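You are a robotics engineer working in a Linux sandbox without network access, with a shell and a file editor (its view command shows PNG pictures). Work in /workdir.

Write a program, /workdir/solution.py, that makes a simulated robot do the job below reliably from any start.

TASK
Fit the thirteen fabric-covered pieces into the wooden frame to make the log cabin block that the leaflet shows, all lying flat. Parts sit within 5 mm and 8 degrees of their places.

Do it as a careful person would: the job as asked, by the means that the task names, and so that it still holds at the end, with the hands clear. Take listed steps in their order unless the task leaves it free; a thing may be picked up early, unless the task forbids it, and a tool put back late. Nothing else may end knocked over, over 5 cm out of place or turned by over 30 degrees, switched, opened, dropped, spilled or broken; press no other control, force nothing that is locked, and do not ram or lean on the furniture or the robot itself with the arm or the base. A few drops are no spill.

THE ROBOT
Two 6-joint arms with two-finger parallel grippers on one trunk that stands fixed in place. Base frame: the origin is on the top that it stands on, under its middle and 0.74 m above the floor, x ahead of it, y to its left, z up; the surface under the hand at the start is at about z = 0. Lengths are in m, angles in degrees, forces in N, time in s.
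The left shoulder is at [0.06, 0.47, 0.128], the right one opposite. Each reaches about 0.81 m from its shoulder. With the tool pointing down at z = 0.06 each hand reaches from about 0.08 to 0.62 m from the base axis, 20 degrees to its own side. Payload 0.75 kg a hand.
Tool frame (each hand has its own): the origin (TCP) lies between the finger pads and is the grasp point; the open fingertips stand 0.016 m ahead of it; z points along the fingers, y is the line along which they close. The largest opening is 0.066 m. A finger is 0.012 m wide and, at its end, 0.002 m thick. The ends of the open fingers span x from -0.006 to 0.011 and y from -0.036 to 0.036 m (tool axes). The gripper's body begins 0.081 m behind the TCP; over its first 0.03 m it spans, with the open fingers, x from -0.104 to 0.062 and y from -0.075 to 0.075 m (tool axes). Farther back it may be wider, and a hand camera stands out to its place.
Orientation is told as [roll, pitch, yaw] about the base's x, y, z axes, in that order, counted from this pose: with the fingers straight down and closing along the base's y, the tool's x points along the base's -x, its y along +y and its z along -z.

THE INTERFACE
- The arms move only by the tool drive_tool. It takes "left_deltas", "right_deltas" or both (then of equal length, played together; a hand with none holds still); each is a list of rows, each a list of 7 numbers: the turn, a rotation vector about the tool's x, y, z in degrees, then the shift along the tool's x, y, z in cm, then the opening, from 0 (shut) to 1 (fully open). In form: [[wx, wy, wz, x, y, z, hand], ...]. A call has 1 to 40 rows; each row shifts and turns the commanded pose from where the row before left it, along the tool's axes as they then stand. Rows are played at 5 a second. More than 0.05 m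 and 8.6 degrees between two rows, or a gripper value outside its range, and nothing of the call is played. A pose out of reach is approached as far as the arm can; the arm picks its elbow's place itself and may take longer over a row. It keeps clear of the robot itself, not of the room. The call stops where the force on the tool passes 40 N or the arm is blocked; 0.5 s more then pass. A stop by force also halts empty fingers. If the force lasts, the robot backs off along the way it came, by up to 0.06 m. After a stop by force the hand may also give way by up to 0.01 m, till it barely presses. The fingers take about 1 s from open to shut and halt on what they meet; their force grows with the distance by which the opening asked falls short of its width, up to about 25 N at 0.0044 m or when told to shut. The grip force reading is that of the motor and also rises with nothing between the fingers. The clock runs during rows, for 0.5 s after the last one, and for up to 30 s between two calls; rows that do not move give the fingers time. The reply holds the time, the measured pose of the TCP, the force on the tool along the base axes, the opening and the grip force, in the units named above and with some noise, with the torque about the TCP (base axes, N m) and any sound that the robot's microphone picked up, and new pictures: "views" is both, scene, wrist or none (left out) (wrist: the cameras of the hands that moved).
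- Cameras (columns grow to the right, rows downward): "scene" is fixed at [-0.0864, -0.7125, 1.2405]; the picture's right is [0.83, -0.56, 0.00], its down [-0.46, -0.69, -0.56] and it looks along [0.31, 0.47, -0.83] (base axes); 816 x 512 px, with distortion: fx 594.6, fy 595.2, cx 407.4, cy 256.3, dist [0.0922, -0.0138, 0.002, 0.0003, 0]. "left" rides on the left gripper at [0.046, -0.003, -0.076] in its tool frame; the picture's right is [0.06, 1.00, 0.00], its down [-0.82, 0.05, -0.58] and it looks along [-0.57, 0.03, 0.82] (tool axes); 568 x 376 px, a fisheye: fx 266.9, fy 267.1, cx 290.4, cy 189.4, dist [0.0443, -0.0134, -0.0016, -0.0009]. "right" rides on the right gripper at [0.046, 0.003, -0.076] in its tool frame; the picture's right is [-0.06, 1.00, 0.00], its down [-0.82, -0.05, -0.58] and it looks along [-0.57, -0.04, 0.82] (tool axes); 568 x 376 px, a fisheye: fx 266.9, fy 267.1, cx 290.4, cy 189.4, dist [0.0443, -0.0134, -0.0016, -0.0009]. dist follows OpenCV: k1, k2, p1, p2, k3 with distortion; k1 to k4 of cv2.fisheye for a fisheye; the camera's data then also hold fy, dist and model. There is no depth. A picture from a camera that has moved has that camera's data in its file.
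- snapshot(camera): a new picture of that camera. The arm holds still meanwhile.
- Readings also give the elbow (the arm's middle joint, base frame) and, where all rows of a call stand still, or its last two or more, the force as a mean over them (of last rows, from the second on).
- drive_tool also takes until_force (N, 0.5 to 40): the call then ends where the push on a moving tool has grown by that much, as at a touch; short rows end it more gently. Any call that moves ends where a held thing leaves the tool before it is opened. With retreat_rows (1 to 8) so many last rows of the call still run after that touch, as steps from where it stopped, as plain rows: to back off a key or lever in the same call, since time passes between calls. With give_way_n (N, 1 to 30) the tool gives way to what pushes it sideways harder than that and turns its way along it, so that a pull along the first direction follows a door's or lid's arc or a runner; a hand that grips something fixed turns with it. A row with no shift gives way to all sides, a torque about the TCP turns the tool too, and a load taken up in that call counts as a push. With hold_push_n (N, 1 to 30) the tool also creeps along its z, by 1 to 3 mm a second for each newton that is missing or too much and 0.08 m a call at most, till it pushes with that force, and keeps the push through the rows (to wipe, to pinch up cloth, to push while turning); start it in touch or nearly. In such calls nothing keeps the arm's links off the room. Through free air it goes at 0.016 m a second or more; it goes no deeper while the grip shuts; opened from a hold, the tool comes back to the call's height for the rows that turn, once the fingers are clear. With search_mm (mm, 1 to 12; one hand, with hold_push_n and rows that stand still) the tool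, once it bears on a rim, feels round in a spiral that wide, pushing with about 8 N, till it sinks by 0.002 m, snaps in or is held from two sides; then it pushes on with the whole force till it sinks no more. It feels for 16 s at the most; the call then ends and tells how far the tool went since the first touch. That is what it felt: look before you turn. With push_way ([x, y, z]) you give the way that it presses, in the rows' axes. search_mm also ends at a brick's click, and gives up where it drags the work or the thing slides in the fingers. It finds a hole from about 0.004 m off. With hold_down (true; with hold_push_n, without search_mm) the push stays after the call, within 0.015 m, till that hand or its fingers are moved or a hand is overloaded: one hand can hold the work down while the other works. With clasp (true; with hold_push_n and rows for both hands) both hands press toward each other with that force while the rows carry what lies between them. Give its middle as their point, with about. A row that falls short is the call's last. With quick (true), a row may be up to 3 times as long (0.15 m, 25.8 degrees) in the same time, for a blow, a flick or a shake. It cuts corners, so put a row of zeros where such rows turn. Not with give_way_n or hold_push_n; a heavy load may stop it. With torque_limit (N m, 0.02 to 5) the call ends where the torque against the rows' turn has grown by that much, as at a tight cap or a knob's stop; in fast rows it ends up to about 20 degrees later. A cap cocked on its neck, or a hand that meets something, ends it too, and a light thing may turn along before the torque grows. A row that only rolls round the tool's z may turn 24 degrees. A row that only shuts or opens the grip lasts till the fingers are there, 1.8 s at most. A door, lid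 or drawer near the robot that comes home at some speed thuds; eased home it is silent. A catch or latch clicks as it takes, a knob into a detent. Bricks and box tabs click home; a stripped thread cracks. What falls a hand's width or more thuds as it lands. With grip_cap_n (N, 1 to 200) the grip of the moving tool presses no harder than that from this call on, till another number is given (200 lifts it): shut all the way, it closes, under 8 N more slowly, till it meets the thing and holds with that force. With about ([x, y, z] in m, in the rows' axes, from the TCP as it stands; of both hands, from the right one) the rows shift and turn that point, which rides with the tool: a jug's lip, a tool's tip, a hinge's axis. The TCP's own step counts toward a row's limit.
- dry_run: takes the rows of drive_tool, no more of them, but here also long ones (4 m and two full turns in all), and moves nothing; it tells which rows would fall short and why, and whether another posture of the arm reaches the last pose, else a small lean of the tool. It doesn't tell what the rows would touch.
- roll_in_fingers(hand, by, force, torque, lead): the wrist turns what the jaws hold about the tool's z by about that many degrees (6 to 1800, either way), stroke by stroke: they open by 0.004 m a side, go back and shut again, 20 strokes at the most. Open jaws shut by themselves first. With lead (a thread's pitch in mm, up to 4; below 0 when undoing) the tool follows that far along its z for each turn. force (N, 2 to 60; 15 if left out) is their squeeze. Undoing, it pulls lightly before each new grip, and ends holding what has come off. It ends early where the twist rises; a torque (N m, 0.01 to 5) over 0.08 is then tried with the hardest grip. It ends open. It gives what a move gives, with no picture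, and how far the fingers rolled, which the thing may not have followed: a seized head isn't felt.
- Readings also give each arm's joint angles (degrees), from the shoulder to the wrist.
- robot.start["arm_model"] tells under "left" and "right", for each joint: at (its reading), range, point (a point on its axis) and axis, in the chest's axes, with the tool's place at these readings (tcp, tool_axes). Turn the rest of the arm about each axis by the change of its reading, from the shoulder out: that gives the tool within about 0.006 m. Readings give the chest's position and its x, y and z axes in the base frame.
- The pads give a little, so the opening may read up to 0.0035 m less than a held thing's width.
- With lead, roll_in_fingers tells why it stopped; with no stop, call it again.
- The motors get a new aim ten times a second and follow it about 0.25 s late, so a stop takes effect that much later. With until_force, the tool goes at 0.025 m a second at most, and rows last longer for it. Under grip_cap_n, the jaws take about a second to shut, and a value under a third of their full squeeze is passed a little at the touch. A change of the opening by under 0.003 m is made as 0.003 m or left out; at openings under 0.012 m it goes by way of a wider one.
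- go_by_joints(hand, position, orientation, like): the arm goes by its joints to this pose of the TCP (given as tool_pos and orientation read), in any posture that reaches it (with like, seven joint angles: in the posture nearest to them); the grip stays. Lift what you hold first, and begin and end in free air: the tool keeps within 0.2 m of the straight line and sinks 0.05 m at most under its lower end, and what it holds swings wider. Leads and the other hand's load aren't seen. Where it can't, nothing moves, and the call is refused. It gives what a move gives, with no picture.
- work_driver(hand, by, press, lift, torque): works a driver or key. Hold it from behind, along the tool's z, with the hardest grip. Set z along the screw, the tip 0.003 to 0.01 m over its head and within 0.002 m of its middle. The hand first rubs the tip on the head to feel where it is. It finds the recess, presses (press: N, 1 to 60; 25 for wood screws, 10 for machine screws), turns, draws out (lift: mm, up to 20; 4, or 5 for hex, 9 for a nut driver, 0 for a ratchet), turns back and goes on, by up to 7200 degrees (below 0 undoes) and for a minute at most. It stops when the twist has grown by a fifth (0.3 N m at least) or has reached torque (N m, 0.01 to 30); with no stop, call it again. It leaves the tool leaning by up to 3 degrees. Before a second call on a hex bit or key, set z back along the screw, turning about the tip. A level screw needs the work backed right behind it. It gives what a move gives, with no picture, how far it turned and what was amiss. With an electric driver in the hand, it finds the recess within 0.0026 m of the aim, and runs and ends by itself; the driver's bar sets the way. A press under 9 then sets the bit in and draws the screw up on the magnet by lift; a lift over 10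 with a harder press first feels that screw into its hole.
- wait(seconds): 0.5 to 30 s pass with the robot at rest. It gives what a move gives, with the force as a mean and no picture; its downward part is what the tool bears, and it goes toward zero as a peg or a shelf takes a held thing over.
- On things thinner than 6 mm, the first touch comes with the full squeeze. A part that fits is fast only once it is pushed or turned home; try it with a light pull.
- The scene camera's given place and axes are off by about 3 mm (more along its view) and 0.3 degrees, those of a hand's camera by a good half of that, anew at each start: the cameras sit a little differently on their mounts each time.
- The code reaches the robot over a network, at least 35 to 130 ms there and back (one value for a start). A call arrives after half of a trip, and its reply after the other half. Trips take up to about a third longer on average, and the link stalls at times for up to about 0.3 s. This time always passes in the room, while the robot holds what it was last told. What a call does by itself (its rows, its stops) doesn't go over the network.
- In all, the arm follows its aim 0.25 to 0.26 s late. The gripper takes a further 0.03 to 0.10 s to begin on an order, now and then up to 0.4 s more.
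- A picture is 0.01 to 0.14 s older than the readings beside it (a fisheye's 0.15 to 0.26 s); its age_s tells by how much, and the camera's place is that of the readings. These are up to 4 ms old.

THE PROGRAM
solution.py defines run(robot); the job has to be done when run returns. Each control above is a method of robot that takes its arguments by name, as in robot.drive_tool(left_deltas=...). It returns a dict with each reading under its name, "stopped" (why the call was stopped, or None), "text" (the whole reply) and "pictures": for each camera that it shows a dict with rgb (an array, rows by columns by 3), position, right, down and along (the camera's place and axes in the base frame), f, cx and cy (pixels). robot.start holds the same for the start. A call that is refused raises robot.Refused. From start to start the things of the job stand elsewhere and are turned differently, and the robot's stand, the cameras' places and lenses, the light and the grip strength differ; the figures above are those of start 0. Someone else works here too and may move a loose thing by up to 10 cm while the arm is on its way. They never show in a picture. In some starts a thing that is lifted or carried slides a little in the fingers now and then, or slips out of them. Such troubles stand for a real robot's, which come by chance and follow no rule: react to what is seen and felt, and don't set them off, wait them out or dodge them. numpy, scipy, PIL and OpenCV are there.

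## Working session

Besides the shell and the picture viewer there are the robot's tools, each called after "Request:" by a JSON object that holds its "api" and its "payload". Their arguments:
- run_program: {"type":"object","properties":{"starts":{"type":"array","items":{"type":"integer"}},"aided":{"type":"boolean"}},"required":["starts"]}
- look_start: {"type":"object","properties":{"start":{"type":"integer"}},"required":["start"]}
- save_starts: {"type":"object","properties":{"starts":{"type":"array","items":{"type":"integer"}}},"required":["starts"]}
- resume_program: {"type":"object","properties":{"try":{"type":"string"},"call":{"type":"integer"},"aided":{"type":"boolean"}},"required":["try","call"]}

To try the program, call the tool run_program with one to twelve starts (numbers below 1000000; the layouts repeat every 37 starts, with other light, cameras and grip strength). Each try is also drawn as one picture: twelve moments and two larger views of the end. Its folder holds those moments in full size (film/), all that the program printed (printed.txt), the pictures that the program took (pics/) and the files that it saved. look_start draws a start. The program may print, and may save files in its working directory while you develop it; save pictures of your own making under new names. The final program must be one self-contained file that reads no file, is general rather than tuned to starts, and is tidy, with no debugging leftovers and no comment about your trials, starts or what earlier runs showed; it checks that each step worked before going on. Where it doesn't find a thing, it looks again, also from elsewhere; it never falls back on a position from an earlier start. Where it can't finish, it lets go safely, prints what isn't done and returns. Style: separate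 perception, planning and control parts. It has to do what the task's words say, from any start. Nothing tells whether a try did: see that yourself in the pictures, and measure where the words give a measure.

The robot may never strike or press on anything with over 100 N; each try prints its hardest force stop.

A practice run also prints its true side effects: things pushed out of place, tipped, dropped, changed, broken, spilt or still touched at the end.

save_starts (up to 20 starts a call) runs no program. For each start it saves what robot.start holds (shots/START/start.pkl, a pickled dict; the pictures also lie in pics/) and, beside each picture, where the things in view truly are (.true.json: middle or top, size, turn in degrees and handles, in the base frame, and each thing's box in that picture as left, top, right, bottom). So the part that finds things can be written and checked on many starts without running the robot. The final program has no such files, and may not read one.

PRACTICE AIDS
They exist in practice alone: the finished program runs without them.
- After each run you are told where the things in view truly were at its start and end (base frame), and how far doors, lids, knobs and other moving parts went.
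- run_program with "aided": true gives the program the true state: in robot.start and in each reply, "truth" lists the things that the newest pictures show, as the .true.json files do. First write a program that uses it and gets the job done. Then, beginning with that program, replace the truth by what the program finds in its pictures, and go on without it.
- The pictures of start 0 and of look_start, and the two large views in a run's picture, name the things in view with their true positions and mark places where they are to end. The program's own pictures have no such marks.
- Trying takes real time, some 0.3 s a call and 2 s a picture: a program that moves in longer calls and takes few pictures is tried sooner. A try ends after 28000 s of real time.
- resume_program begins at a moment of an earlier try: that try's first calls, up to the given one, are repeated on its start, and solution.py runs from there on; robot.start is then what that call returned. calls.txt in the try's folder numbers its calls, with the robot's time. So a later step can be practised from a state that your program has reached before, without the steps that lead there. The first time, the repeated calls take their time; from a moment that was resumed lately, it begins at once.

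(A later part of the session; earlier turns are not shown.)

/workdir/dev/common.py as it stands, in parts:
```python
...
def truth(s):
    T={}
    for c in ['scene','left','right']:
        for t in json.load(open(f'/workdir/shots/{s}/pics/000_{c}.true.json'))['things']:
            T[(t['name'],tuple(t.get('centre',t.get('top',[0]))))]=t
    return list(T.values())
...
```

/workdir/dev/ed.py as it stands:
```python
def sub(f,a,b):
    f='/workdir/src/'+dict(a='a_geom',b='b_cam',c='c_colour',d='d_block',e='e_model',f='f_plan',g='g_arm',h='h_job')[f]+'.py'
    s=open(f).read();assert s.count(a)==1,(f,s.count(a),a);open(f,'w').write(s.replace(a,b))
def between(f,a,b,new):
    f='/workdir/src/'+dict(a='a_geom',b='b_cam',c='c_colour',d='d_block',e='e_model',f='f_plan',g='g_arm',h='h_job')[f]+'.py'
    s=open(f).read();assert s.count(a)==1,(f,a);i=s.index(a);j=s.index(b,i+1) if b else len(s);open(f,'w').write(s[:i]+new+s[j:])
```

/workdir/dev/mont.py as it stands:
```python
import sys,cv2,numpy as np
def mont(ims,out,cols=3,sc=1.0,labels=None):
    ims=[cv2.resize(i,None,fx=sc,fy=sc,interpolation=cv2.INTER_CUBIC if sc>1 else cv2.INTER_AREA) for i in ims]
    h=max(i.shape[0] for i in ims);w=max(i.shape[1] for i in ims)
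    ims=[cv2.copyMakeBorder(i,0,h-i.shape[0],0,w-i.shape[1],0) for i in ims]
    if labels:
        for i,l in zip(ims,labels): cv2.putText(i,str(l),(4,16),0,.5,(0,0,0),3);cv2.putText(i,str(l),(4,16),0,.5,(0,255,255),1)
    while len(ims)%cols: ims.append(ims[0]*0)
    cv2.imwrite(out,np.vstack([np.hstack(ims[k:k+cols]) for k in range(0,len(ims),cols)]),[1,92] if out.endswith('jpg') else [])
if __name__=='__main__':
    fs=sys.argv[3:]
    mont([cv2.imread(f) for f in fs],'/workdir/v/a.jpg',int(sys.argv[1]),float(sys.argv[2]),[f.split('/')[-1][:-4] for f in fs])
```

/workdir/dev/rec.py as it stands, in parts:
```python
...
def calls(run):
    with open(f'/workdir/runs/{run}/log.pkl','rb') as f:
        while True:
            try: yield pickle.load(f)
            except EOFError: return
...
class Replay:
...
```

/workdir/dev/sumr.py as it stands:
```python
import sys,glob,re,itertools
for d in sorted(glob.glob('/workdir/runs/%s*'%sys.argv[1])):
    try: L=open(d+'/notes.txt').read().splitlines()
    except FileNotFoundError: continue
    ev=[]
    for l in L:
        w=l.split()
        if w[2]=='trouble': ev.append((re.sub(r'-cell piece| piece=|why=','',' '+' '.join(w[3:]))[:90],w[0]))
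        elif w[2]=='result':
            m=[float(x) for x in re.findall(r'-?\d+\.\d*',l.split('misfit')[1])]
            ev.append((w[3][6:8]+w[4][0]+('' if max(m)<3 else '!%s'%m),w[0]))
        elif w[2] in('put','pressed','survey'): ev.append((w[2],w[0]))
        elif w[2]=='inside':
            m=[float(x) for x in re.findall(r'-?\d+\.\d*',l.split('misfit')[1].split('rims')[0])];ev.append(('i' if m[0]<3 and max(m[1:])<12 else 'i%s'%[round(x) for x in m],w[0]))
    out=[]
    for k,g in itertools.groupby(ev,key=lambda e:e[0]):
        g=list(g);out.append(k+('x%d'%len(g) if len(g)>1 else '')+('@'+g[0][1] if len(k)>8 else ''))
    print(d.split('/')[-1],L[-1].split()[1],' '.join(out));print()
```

```bash
cd /workdir && dev/show 012_start72 240 300 " frame "; dev/show 012_start37 78 100 ; dev/show 012_start67 55 100 " frame |held"; dev/show 012_start67 280 310 " frame |held"; dev/show 012_start39 226 300
```

```text
240 t371 step pushed [-0.0  0.0  0.3|-0.20  0.02  0.04] F[-10.  16.  -1.]
241 t372 step level [-0.7 -0.7 -0.5|-0.32  0.32  0.34] F[ 10. -15.  -1.]
242 t374 step beside [ 0.6  0.0 -0.7|-0.32  0.02  0.27] F[  7. -10.  -1.]
245 t378 step home [ 0.1  1.6  9.0| 0.78  0.52  0.14] F[ 0.  2. 19.]
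247 t379 held q0.89 n142 g1 [ 0.0 -0.1  0.1|-0.10 -0.49 -0.00] hand [ 0.3  0.1 17.7| 0.10 -0.29 -0.03]
247 t379 inside misfit=[ 4.1  9.9 10. ]
254 t386 piece q0.73 n310 g11 [ 1.5 -6.1  5.5|-11.82 -0.12 -0.07] c0.82
266 t418 pressed [ 0.0  6.3 11.4| 1.50 -0.42  0.16]
272 t423 piece q0.77 n221 g11 [ 0.2 -9.9  2.6| 0.41 -1.62  0.26] c0.90
272 t423 result piece=pink 5 misfit=[10.2  4.4  0.8]
278 t445 plan pink 5 left cost 0.0 lean 0 along 0 roll 0
281 t447 piece q0.70 n108 g11 [ 0.3 -1.4 -3.0|10.30  0.57 -0.72] c0.86
285 t453 shut gap=0.0188 [ 0.7  0.5 -0.5|-0.03 -0.25  0.14]
285 t453 trouble piece=pink 5 why=the fingers did not shut on its sides
289 t460 plan pink 5 left cost 0.0 lean 0 along 0 roll 0
292 t462 piece q0.81 n80 g11 [-0.1 -0.1 -6.3|-0.53  0.79  0.03] c0.73
296 t468 shut gap=0.0188 [-0.4  0.1 -0.5| 0.16 -0.14  0.08]
296 t468 trouble piece=pink 5 why=the fingers did not shut on its sides
300 t474 plan pink 5 left cost 0.0 lean 0 along 0 roll 0

81 t128 frame q0.87 n297 g11 [ 0.6  0.6 -0.2|-0.02 -0.15  0.15]
81 t128 piece q0.98 n512 g11 [-0.9  0.9  0.6| 1.55  0.36  0.18] c0.97
81 t128 result piece=blue 7 misfit=[0.2 0.1 1.2]
83 t136 plan blue 6 left cost 0.0 lean 0 along 0 roll 0
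86 t138 piece q0.96 n216 g11 [ 0.3  0.3 -0.1|-1.06  0.37 -0.04] c0.96
90 t144 shut gap=0.0 [-0.5  0.3 -1.5| 0.10  0.05 -0.05]
90 t144 trouble piece=blue 6 why=the fingers did not shut on its sides
94 t151 plan blue 6 left cost 0.0 lean 0 along 0 roll 0
97 t153 piece q0.00 n0 g11 [ 0.0 -1.7  0.1| 0.71  0.05  0.87] c0.00
97 t153 trouble piece=blue 6 why=it is not where it was expected

55 t110 result piece=blue 7 misfit=[219.7  -8.7  -9.6]
59 t126 plan blue 7 right cost 0.1 lean 0 along 0 roll 0
62 t128 piece q0.96 n234 g11 [ 0.1 -1.3  0.2|-2.20  0.54 -0.15] c0.97
67 t135 shut gap=0.0237 [-0.1 -0.8  0.9|-0.08  0.06 -0.08]
77 t148 step above [ 0.7  0.6 -0.8| 0.11 -0.03  0.03] F[-11.   9.  -2.]
79 t153 step dipped [-0.2  0.3  1.2| 0.11  0.17 -0.09] F[-4.  3.  3.]
80 t155 step pushed [-2.5 -2.4 -1.1|-0.18 -0.02  0.23] F[-17.  13.  -1.]
83 t158 step level [-1.7 -0.9  0.4| 0.15  0.44  0.13] F[-0. -1.  4.]
84 t160 step beside [ 1.4 -3.1  0.5|-0.47 -0.34  0.14] F[ 16. -15.  -1.]
89 t164 step home [-0.5 -1.4  1.2|-0.06  0.15 -0.06] F[-2.  1.  7.]
91 t164 inside misfit=[ 2.8  1.  -2.5]
98 t172 piece q0.97 n526 g11 [ 1.8 -0.6  2.1|-2.94  0.98 -0.04] c0.96

281 t461 step dipped [ 0.6 -0.5 -1.2|-0.06 -0.08 -0.01] F[ 2. -0. -6.]
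282 t463 step pushed [-2.7 -1.9 -0.3| 0.04  0.02  0.28] F[-14.   8.  -2.]
284 t465 step level [-3.9 -0.1 -0.0| 0.27  0.73  0.39] F[-4.  4.  3.]
285 t467 step beside [-1.0 -1.0  3.3|-0.14  0.13 -0.09] F[ 15. -12.   0.]
288 t469 step home [-1.9 -2.2  0.4|-0.23  0.33  0.30] F[ 0. -1.  4.]
290 t470 inside misfit=[ 0.9 11.7 11.1]
297 t476 piece q0.91 n303 g11 [-1.1  0.0  3.2|-0.79  2.65  0.34] c0.87
303 t492 pressed [ 1.0  0.0  7.9| 0.21 -0.14 -0.01]
309 t497 piece q0.87 n255 g11 [ 1.3 -1.2  0.0|-1.40  1.41 -0.09] c0.87
309 t497 result piece=purple 5 misfit=[ 1.2  1.5 -1.5]

226 t362 frame q0.80 n279 g11 [ 0.9  0.3 -0.3|-0.01  0.01 -0.29]
226 t362 piece q0.68 n85 g11 [-4.0  0.1 -1.4|-7.64  0.27 -0.09] c0.68
226 t362 result piece=pink 5 misfit=[ 4.6 -1.2 -1.8]
229 t374 plan pink 5 right cost 4.0 lean 0 along 0 roll 0
232 t376 frame q0.85 n350 g11 [-0.4 -0.1 -0.2| 0.09 -0.15  0.09]
232 t376 piece q0.78 n112 g11 [ 5.3 -2.5  3.8|-23.33  0.12 -0.01] c0.69
237 t384 shut gap=0.0258 [ 0.7  0.4 -0.4|-0.18  0.06 -0.09]
239 t385 held q0.43 n82 g1 [-1.6  0.7  3.7|-0.10  2.64  0.74] hand [ 2.2  0.7 13.1| 0.10  2.58 -0.74]
299 t385 trouble piece=pink 5 why=there is no place to put it down
```

```bash
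cd /workdir/dev && rm -f ../v/a.jpg; python3 mont.py 1 0.68 ../runs/012_start72/n254_piece.jpg ../runs/012_start72/n281_piece.jpg ../runs/012_start39/n232_piece.jpg; python3 - <<'E'
import rec
for n,(name,kw,r) in enumerate(rec.calls('012_start72')):
    if n in(254,272,281,292) and r.get('truth'): print(n,[t for t in r['truth'] if 'log' in t['name'] and t['size'][0]==.125])
E
```

```text
254 [{'name': 'long fabric log', 'centre': [0.383, -0.265, 0.016], 'size': [0.125, 0.025, 0.02], 'yaw': -88.0, 'tilt': 0, 'foot_top_z': [0.006, 0.026]}, {'name': 'long fabric log', 'centre': [0.33, -0.007, 0.024], 'size': [0.125, 0.025, 0.02], 'yaw': 178.0, 'tilt': 64, 'foot_top_z': [0.009, 0.04]}]
272 [{'name': 'long fabric log', 'centre': [0.383, -0.265, 0.016], 'size': [0.125, 0.025, 0.02], 'yaw': -88.0, 'tilt': 0, 'foot_top_z': [0.006, 0.026]}, {'name': 'long fabric log', 'centre': [0.33, -0.001, 0.022], 'size': [0.125, 0.025, 0.02], 'yaw': 178.0, 'tilt': 90, 'foot_top_z': [0.01, 0.035]}]
281 [{'name': 'long fabric log', 'centre': [0.383, -0.265, 0.016], 'size': [0.125, 0.025, 0.02], 'yaw': -88.0, 'tilt': 0, 'foot_top_z': [0.006, 0.026]}, {'name': 'long fabric log', 'centre': [0.33, -0.001, 0.022], 'size': [0.125, 0.025, 0.02], 'yaw': 178.0, 'tilt': 90, 'foot_top_z': [0.01, 0.035]}]
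292 [{'name': 'long fabric log', 'centre': [0.383, -0.265, 0.016], 'size': [0.125, 0.025, 0.02], 'yaw': -88.0, 'tilt': 0, 'foot_top_z': [0.006, 0.026]}, {'name': 'long fabric log', 'centre': [0.33, 0.001, 0.022], 'size': [0.125, 0.025, 0.02], 'yaw': 178.0, 'tilt': 90, 'foot_top_z': [0.01, 0.035]}]
```

View /workdir/v/a.jpg

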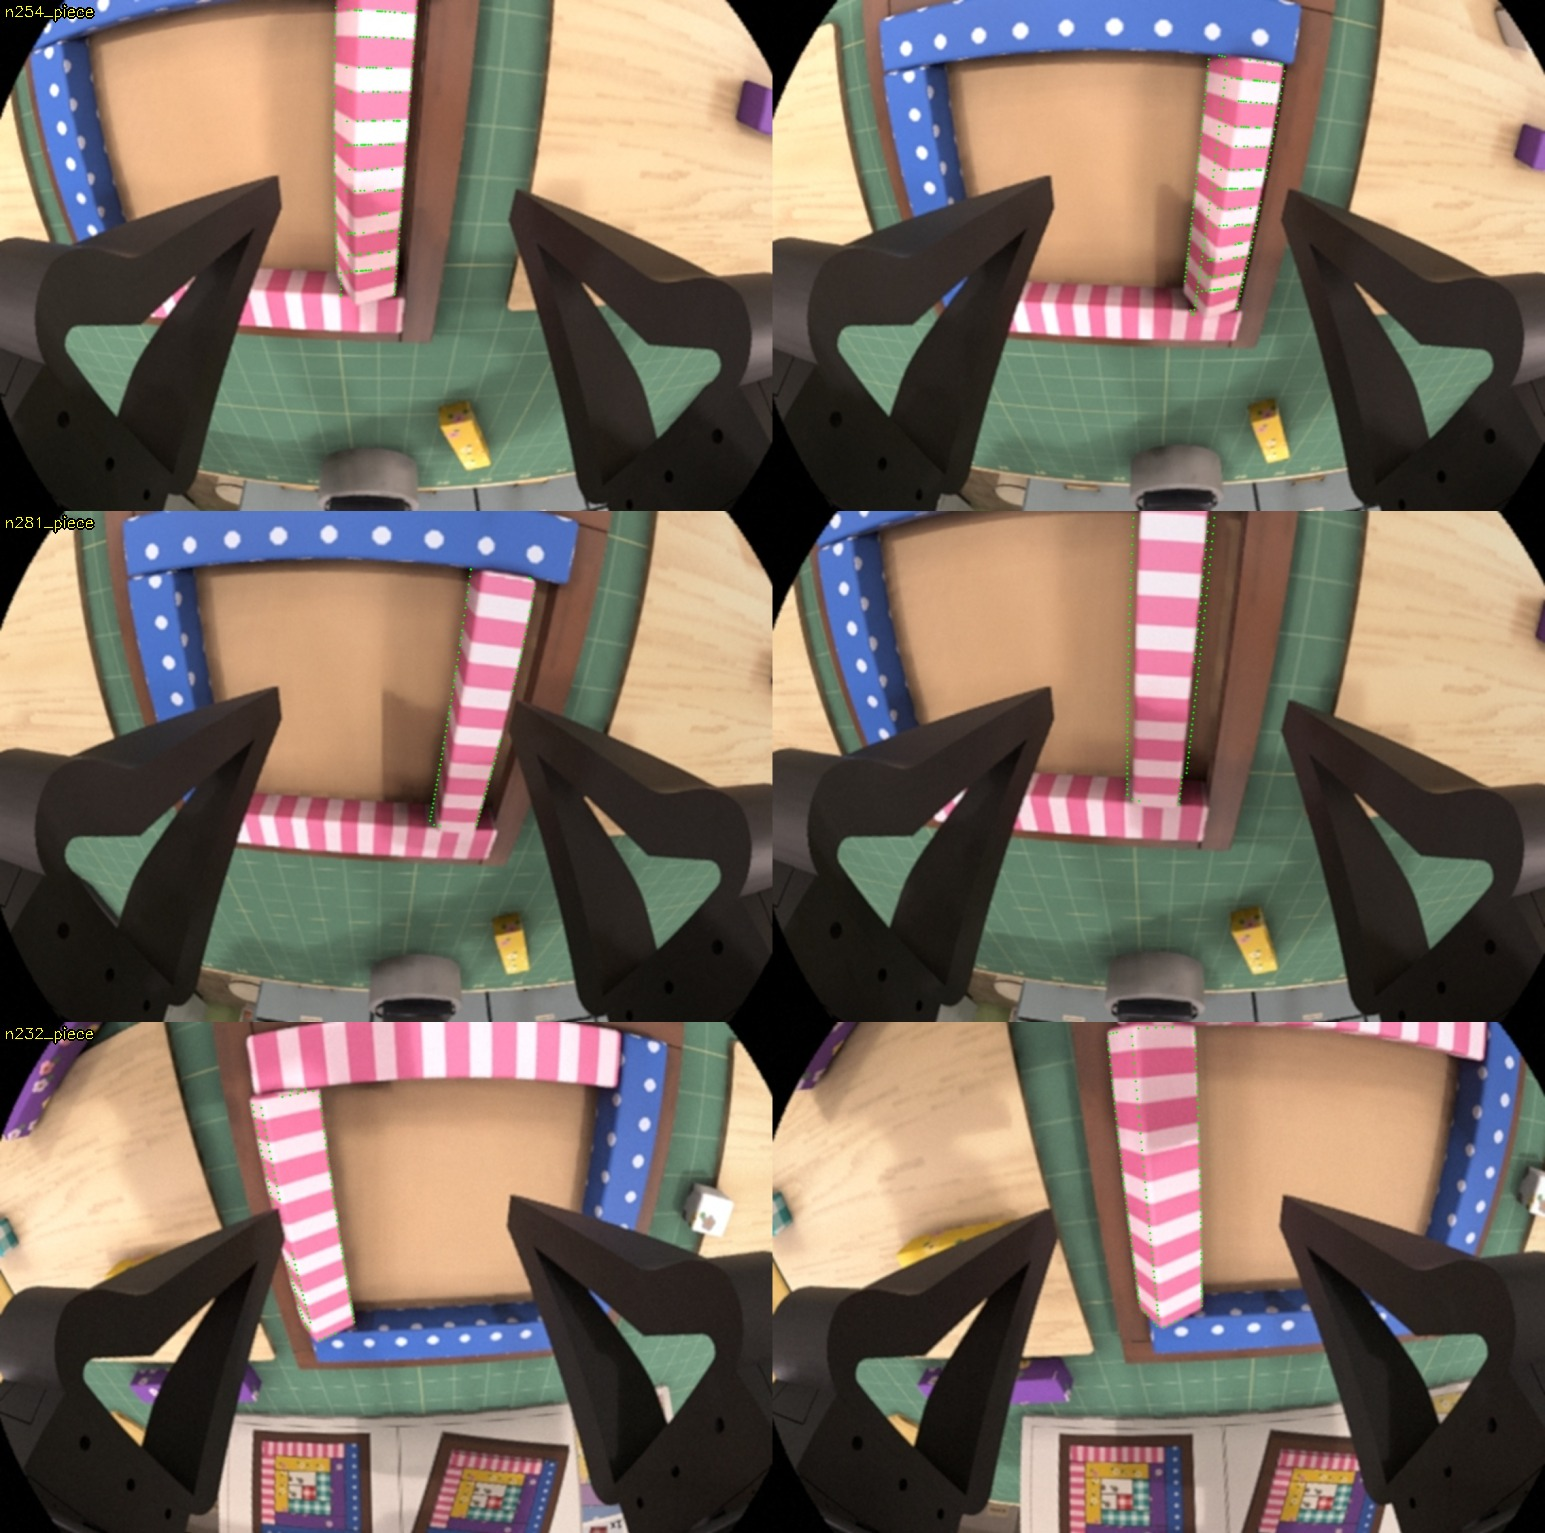

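```bash
cd /workdir/dev && cat > dump.py <<'E'
"""dump.py version run... : replays runs and stores the inputs of all fits, with the truth."""
import sys,rec,pickle,importlib.util,cv2,numpy as np,os
spec=importlib.util.spec_from_file_location('old','/workdir/v/sol_%s.py'%sys.argv[1]);old=importlib.util.module_from_spec(spec);sys.modules['old']=old;spec.loader.exec_module(old)
dev=old.Arm.develop
def develop(self,p):
    v=dev(self,p);v.meta=dict(mat=self.mat,mount=self.calibration.mount,gap=self.gap,side=self.side,base=self.calibration.base,truth=getattr(r,'truth',None),n=r.n)
    v.pic={**p,'rgb':cv2.imencode('.png',v.rgb)[1]};return v
old.Arm.develop=develop
B=lambda b:(b.pose,b.size,b.material,b.marks)
for run in sys.argv[2:]:
    r=rec.Replay(run);out=[];why=[]
    def note(tag,**k):
        if 'views' in k:
            out.append(dict(tag=tag,n=r.n,views=[(v.pic,v.pose,v.meta,v.on_grid) for v in k['views']],boxes=[B(b) for b in k['boxes']],others=[B(b) for b in k['others']],guess=k['guess'],pose=k['fit'].pose,q=k['fit'].quality,tool=k.get('tool')))
        if tag=='trouble':
            why.append(k['why'])
            if why.count('no arm reaches it')>0 or why.count(k['why'])>3: raise rec.End()
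    old.note=note;old.print=lambda *a:None
    try: old.run(r)
    except rec.End as e: print(run,r.n,e,flush=True)
    os.makedirs('/workdir/v/dump',exist_ok=True);pickle.dump(out,open('/workdir/v/dump/%s.pkl'%run,'wb'))
E
export OMP_NUM_THREADS=1; (nohup python3 dump.py 012 012_start72 012_start39 012_start37 012_start42 012_start62 > /tmp/d1 2>&1 &); (nohup python3 dump.py 012 012_start43 012_start50 012_start56 012_start67 > /tmp/d2 2>&1 &)
```

```text
(no output)
```

```bash
cd /workdir && ls && wc -l src/* && cat solution.py && cat src/a_geom.py src/e_model.py
```

```text
dev
pics
runs
shots
solution.py
src
start0
v
  102 src/a_geom.py
  152 src/b_cam.py
  213 src/c_colour.py
  340 src/d_block.py
  120 src/e_model.py
  247 src/f_plan.py
  162 src/g_arm.py
  292 src/h_job.py
 1628 total
import sys; sys.path.insert(0,'/workdir/dev')
import exp_body
def run(robot): exp_body.run(robot)
"""Fits the thirteen pieces of a log cabin block into their frame.

All poses are 4x4 matrices in the axes of the cutting mat's printed grid. The
hand cameras locate themselves on that grid, which corrects the arms' readings.
"""
import itertools
from dataclasses import dataclass

import cv2
import numpy as np
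from scipy.spatial import cKDTree
from scipy.spatial.transform import Rotation

MM = 0.001
DEG = np.pi / 180
X, Y, Z = np.eye(3)

GRID_PITCH = 25.4 * MM
GRID_HEIGHT = 0.6 * MM
CELL = 25 * MM
PIECE_HEIGHT = 20 * MM
BOARD_HEIGHT = 6 * MM
FRAME_OUTER = 211 * MM
FRAME_INNER = 176 * MM
FRAME_HEIGHT = 20 * MM
FRAME_FLOOR = 10 * MM
FINGERTIP = 16 * MM
FULL_OPENING = 66 * MM


# ---------------------------------------------------------------------------
# Geometry
# ---------------------------------------------------------------------------

def turn(vector):
    return cv2.Rodrigues(np.asarray(vector, float))[0]


def turn_vector(matrix):
    return Rotation.from_matrix(matrix).as_rotvec()


def pose(position=(0, 0, 0), axes=np.eye(3)):
    result = np.eye(4)
    result[:3, :3] = axes
    result[:3, 3] = position
    return result


def inverse(a):
    return pose(-a[:3, :3].T @ a[:3, 3], a[:3, :3].T)


def transform(a, points):
    return np.asarray(points) @ a[:3, :3].T + a[:3, 3]


def difference(a, b):
    """The shift and the turn, along the common axes, that take pose b to pose a."""
    return np.r_[a[:3, 3] - b[:3, 3], turn_vector(a[:3, :3] @ b[:3, :3].T)]


def nudged(a, step):
    return pose(a[:3, 3] + step[:3], turn(step[3:]) @ a[:3, :3])


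def shifted(a, shift):
    return pose(a[:3, 3] + shift, a[:3, :3])


def at_height(a, height):
    return shifted(a, Z * (height - a[2, 3]))


def flat_pose(x, y, z, yaw):
    return pose((x, y, z), turn(Z * yaw))


def turned_about(a, quarters):
    return a @ pose(axes=turn(Z * quarters * np.pi / 2))


def flattened(a):
    return flat_pose(*a[:2, 3], 0, yaw_of(a))


def yaw_of(a):
    return np.arctan2(a[1, 0], a[0, 0])


def tilt_of(a):
    return np.arccos(min(1.0, abs(a[2, 2])))


def wrapped(value, period=2 * np.pi):
    return (value + period / 2) % period - period / 2


def unit(vectors):
    return vectors / (np.linalg.norm(vectors, axis=-1, keepdims=True) + 1e-12)


# ---------------------------------------------------------------------------
# Arm model: kinematics, and the difference between readings and truth
# ---------------------------------------------------------------------------

DOWN = np.diag([-1.0, 1.0, -1.0])


def tool_reading(reply, side):
    axes = Rotation.from_euler("xyz", reply[side + "_orientation"], degrees=True).as_matrix()
    return pose(reply[side + "_tool_pos"], axes @ DOWN)


class Kinematics:
    JOINTS = [0, 1, 3, 4, 5, 6]

    def __init__(self, start, side):
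        model = start["arm_model"][side]
        chest = pose(start["chest position"], np.array(start["chest axes"]).T)
        self.sign = 1 if side == "left" else -1
        self.rest = np.array(model["at"])[self.JOINTS] * DEG
        self.limits = np.array(model["range"])[self.JOINTS] * DEG
        self.points = transform(chest, model["point"])[self.JOINTS]
        self.axes = unit(np.array(model["axis"])[self.JOINTS] @ chest[:3, :3].T)
        tool = chest @ pose(model["tcp"], np.array(model["tool_axes"]).T)
        self.tool = pose(tool[:3, 3], Rotation.from_matrix(tool[:3, :3]).as_matrix())

    def chain(self, joints):
        """The tool's pose, and a point on and the direction of each joint's axis."""
        total, points, axes = np.eye(4), [], []
        for point, axis, angle in zip(self.points, self.axes, joints - self.rest):
            points.append(transform(total, point))
            axes.append(total[:3, :3] @ axis)
            turned = turn(axis * angle)
            total = total @ pose(point - turned @ point, turned)
        return total @ self.tool, np.array(points), np.array(axes)

    def forward(self, joints):
        return self.chain(joints)[0]

    def guess(self, tool):
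        heading = np.arctan2(self.sign * (self.points[0, 1] - tool[1, 3]), tool[0, 3] - self.points[0, 0])
        roll = wrapped(heading + self.sign * (yaw_of(tool) - np.pi))
        return np.array([heading, 0.3, 1.3, 0, 1.4, roll])

    def solve(self, tool, near=None):
        """Joint angles that put the tool there, or None."""
        joints = self.guess(tool) if near is None else np.array(near)
        for _ in range(25):
            reached, points, axes = self.chain(joints)
            miss = difference(tool, reached)
            if np.abs(miss).max() < 1e-6:
                return joints
            slope = np.c_[np.cross(axes, reached[:3, 3] - points), axes]
            joints += np.clip(np.linalg.solve(slope @ slope.T + 1e-7 * np.eye(6), slope @ miss), -0.4, 0.4)
        return None


class Calibration:
    """Kalman filter over joint offsets, the arm's place on the mat and the camera's seat on the hand."""

    PRIOR = np.r_[np.array([0.5, 0.25, 0.3, 2, 2, 2]) * DEG,
                  np.array([12, 12, 0.3]) * MM, np.full(3, 0.2 * DEG),
                  np.full(3, 1.5 * MM), np.full(3, 0.2 * DEG)]
    DRIFT = np.array([0.04, 0.04, 0.04, 0.12, 0.12, 0.06]) * DEG
    NOISE = np.r_[np.full(3, 0.15 * MM), np.full(3, 0.04 * DEG)]

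    def __init__(self, kinematics, mount):
        self.kinematics, self.given_mount = kinematics, mount
        self.state = np.zeros(len(self.PRIOR))
        self.covariance = np.diag(self.PRIOR ** 2)
        self.last_joints = None

    @property
    def base(self):
        foot = self.kinematics.points[0]
        return nudged(pose(foot), self.state[6:12]) @ pose(-foot)

    @property
    def mount(self):
        return nudged(self.given_mount, self.state[12:])

    def tool(self, joints):
        """Where the tool truly is at these joint readings."""
        return self.base @ self.kinematics.forward(joints + self.state[:6])

    def joints(self, tool, near=None):
        """The joint readings at which the tool is truly there, or None."""
        offsets = self.state[:6]
        joints = self.kinematics.solve(inverse(self.base) @ tool, None if near is None else near + offsets)
        return None if joints is None else joints - offsets

    def slope(self, joints):
        tool, points, axes = self.kinematics.chain(joints + self.state[:6])
        camera = (tool @ self.mount)[:3, 3]
        zero, eye = np.zeros((3, 3)), np.eye(3)
        lever = np.cross(eye, camera - points[0]).T
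        return np.block([[np.cross(axes, camera - points).T, eye, lever, tool[:3, :3], zero],
                         [axes.T, zero, eye, zero, tool[:3, :3]]])

    def update(self, joints, camera, covariance):
        """Takes in a measured camera pose; False if it contradicts what is known, even allowing for a load."""
        travel = 0 if self.last_joints is None else np.abs(joints - self.last_joints).max()
        self.last_joints, before = joints, self.state
        for drift, limit in ((np.clip(travel / (20 * DEG), 0.3, 1), 30), (10, 60)):
            known = self.covariance + np.diag(np.r_[self.DRIFT ** 2 * drift, np.zeros(12)])
            for _ in range(3):
                slope = self.slope(joints)
                miss = difference(camera, self.tool(joints) @ self.mount) + slope @ (self.state - before)
                weight = np.linalg.inv(slope @ known @ slope.T + covariance + np.diag(self.NOISE ** 2))
                gain = known @ slope.T @ weight
                self.state = before + gain @ miss
            if miss @ weight @ miss < limit:
                self.covariance = known - gain @ slope @ known
                return True
            self.state = before
        self.covariance[:6, :6] += np.diag(self.DRIFT ** 2) * 4
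        return False

    def shift_origin(self, shift):
        self.state[6:9] += shift
```

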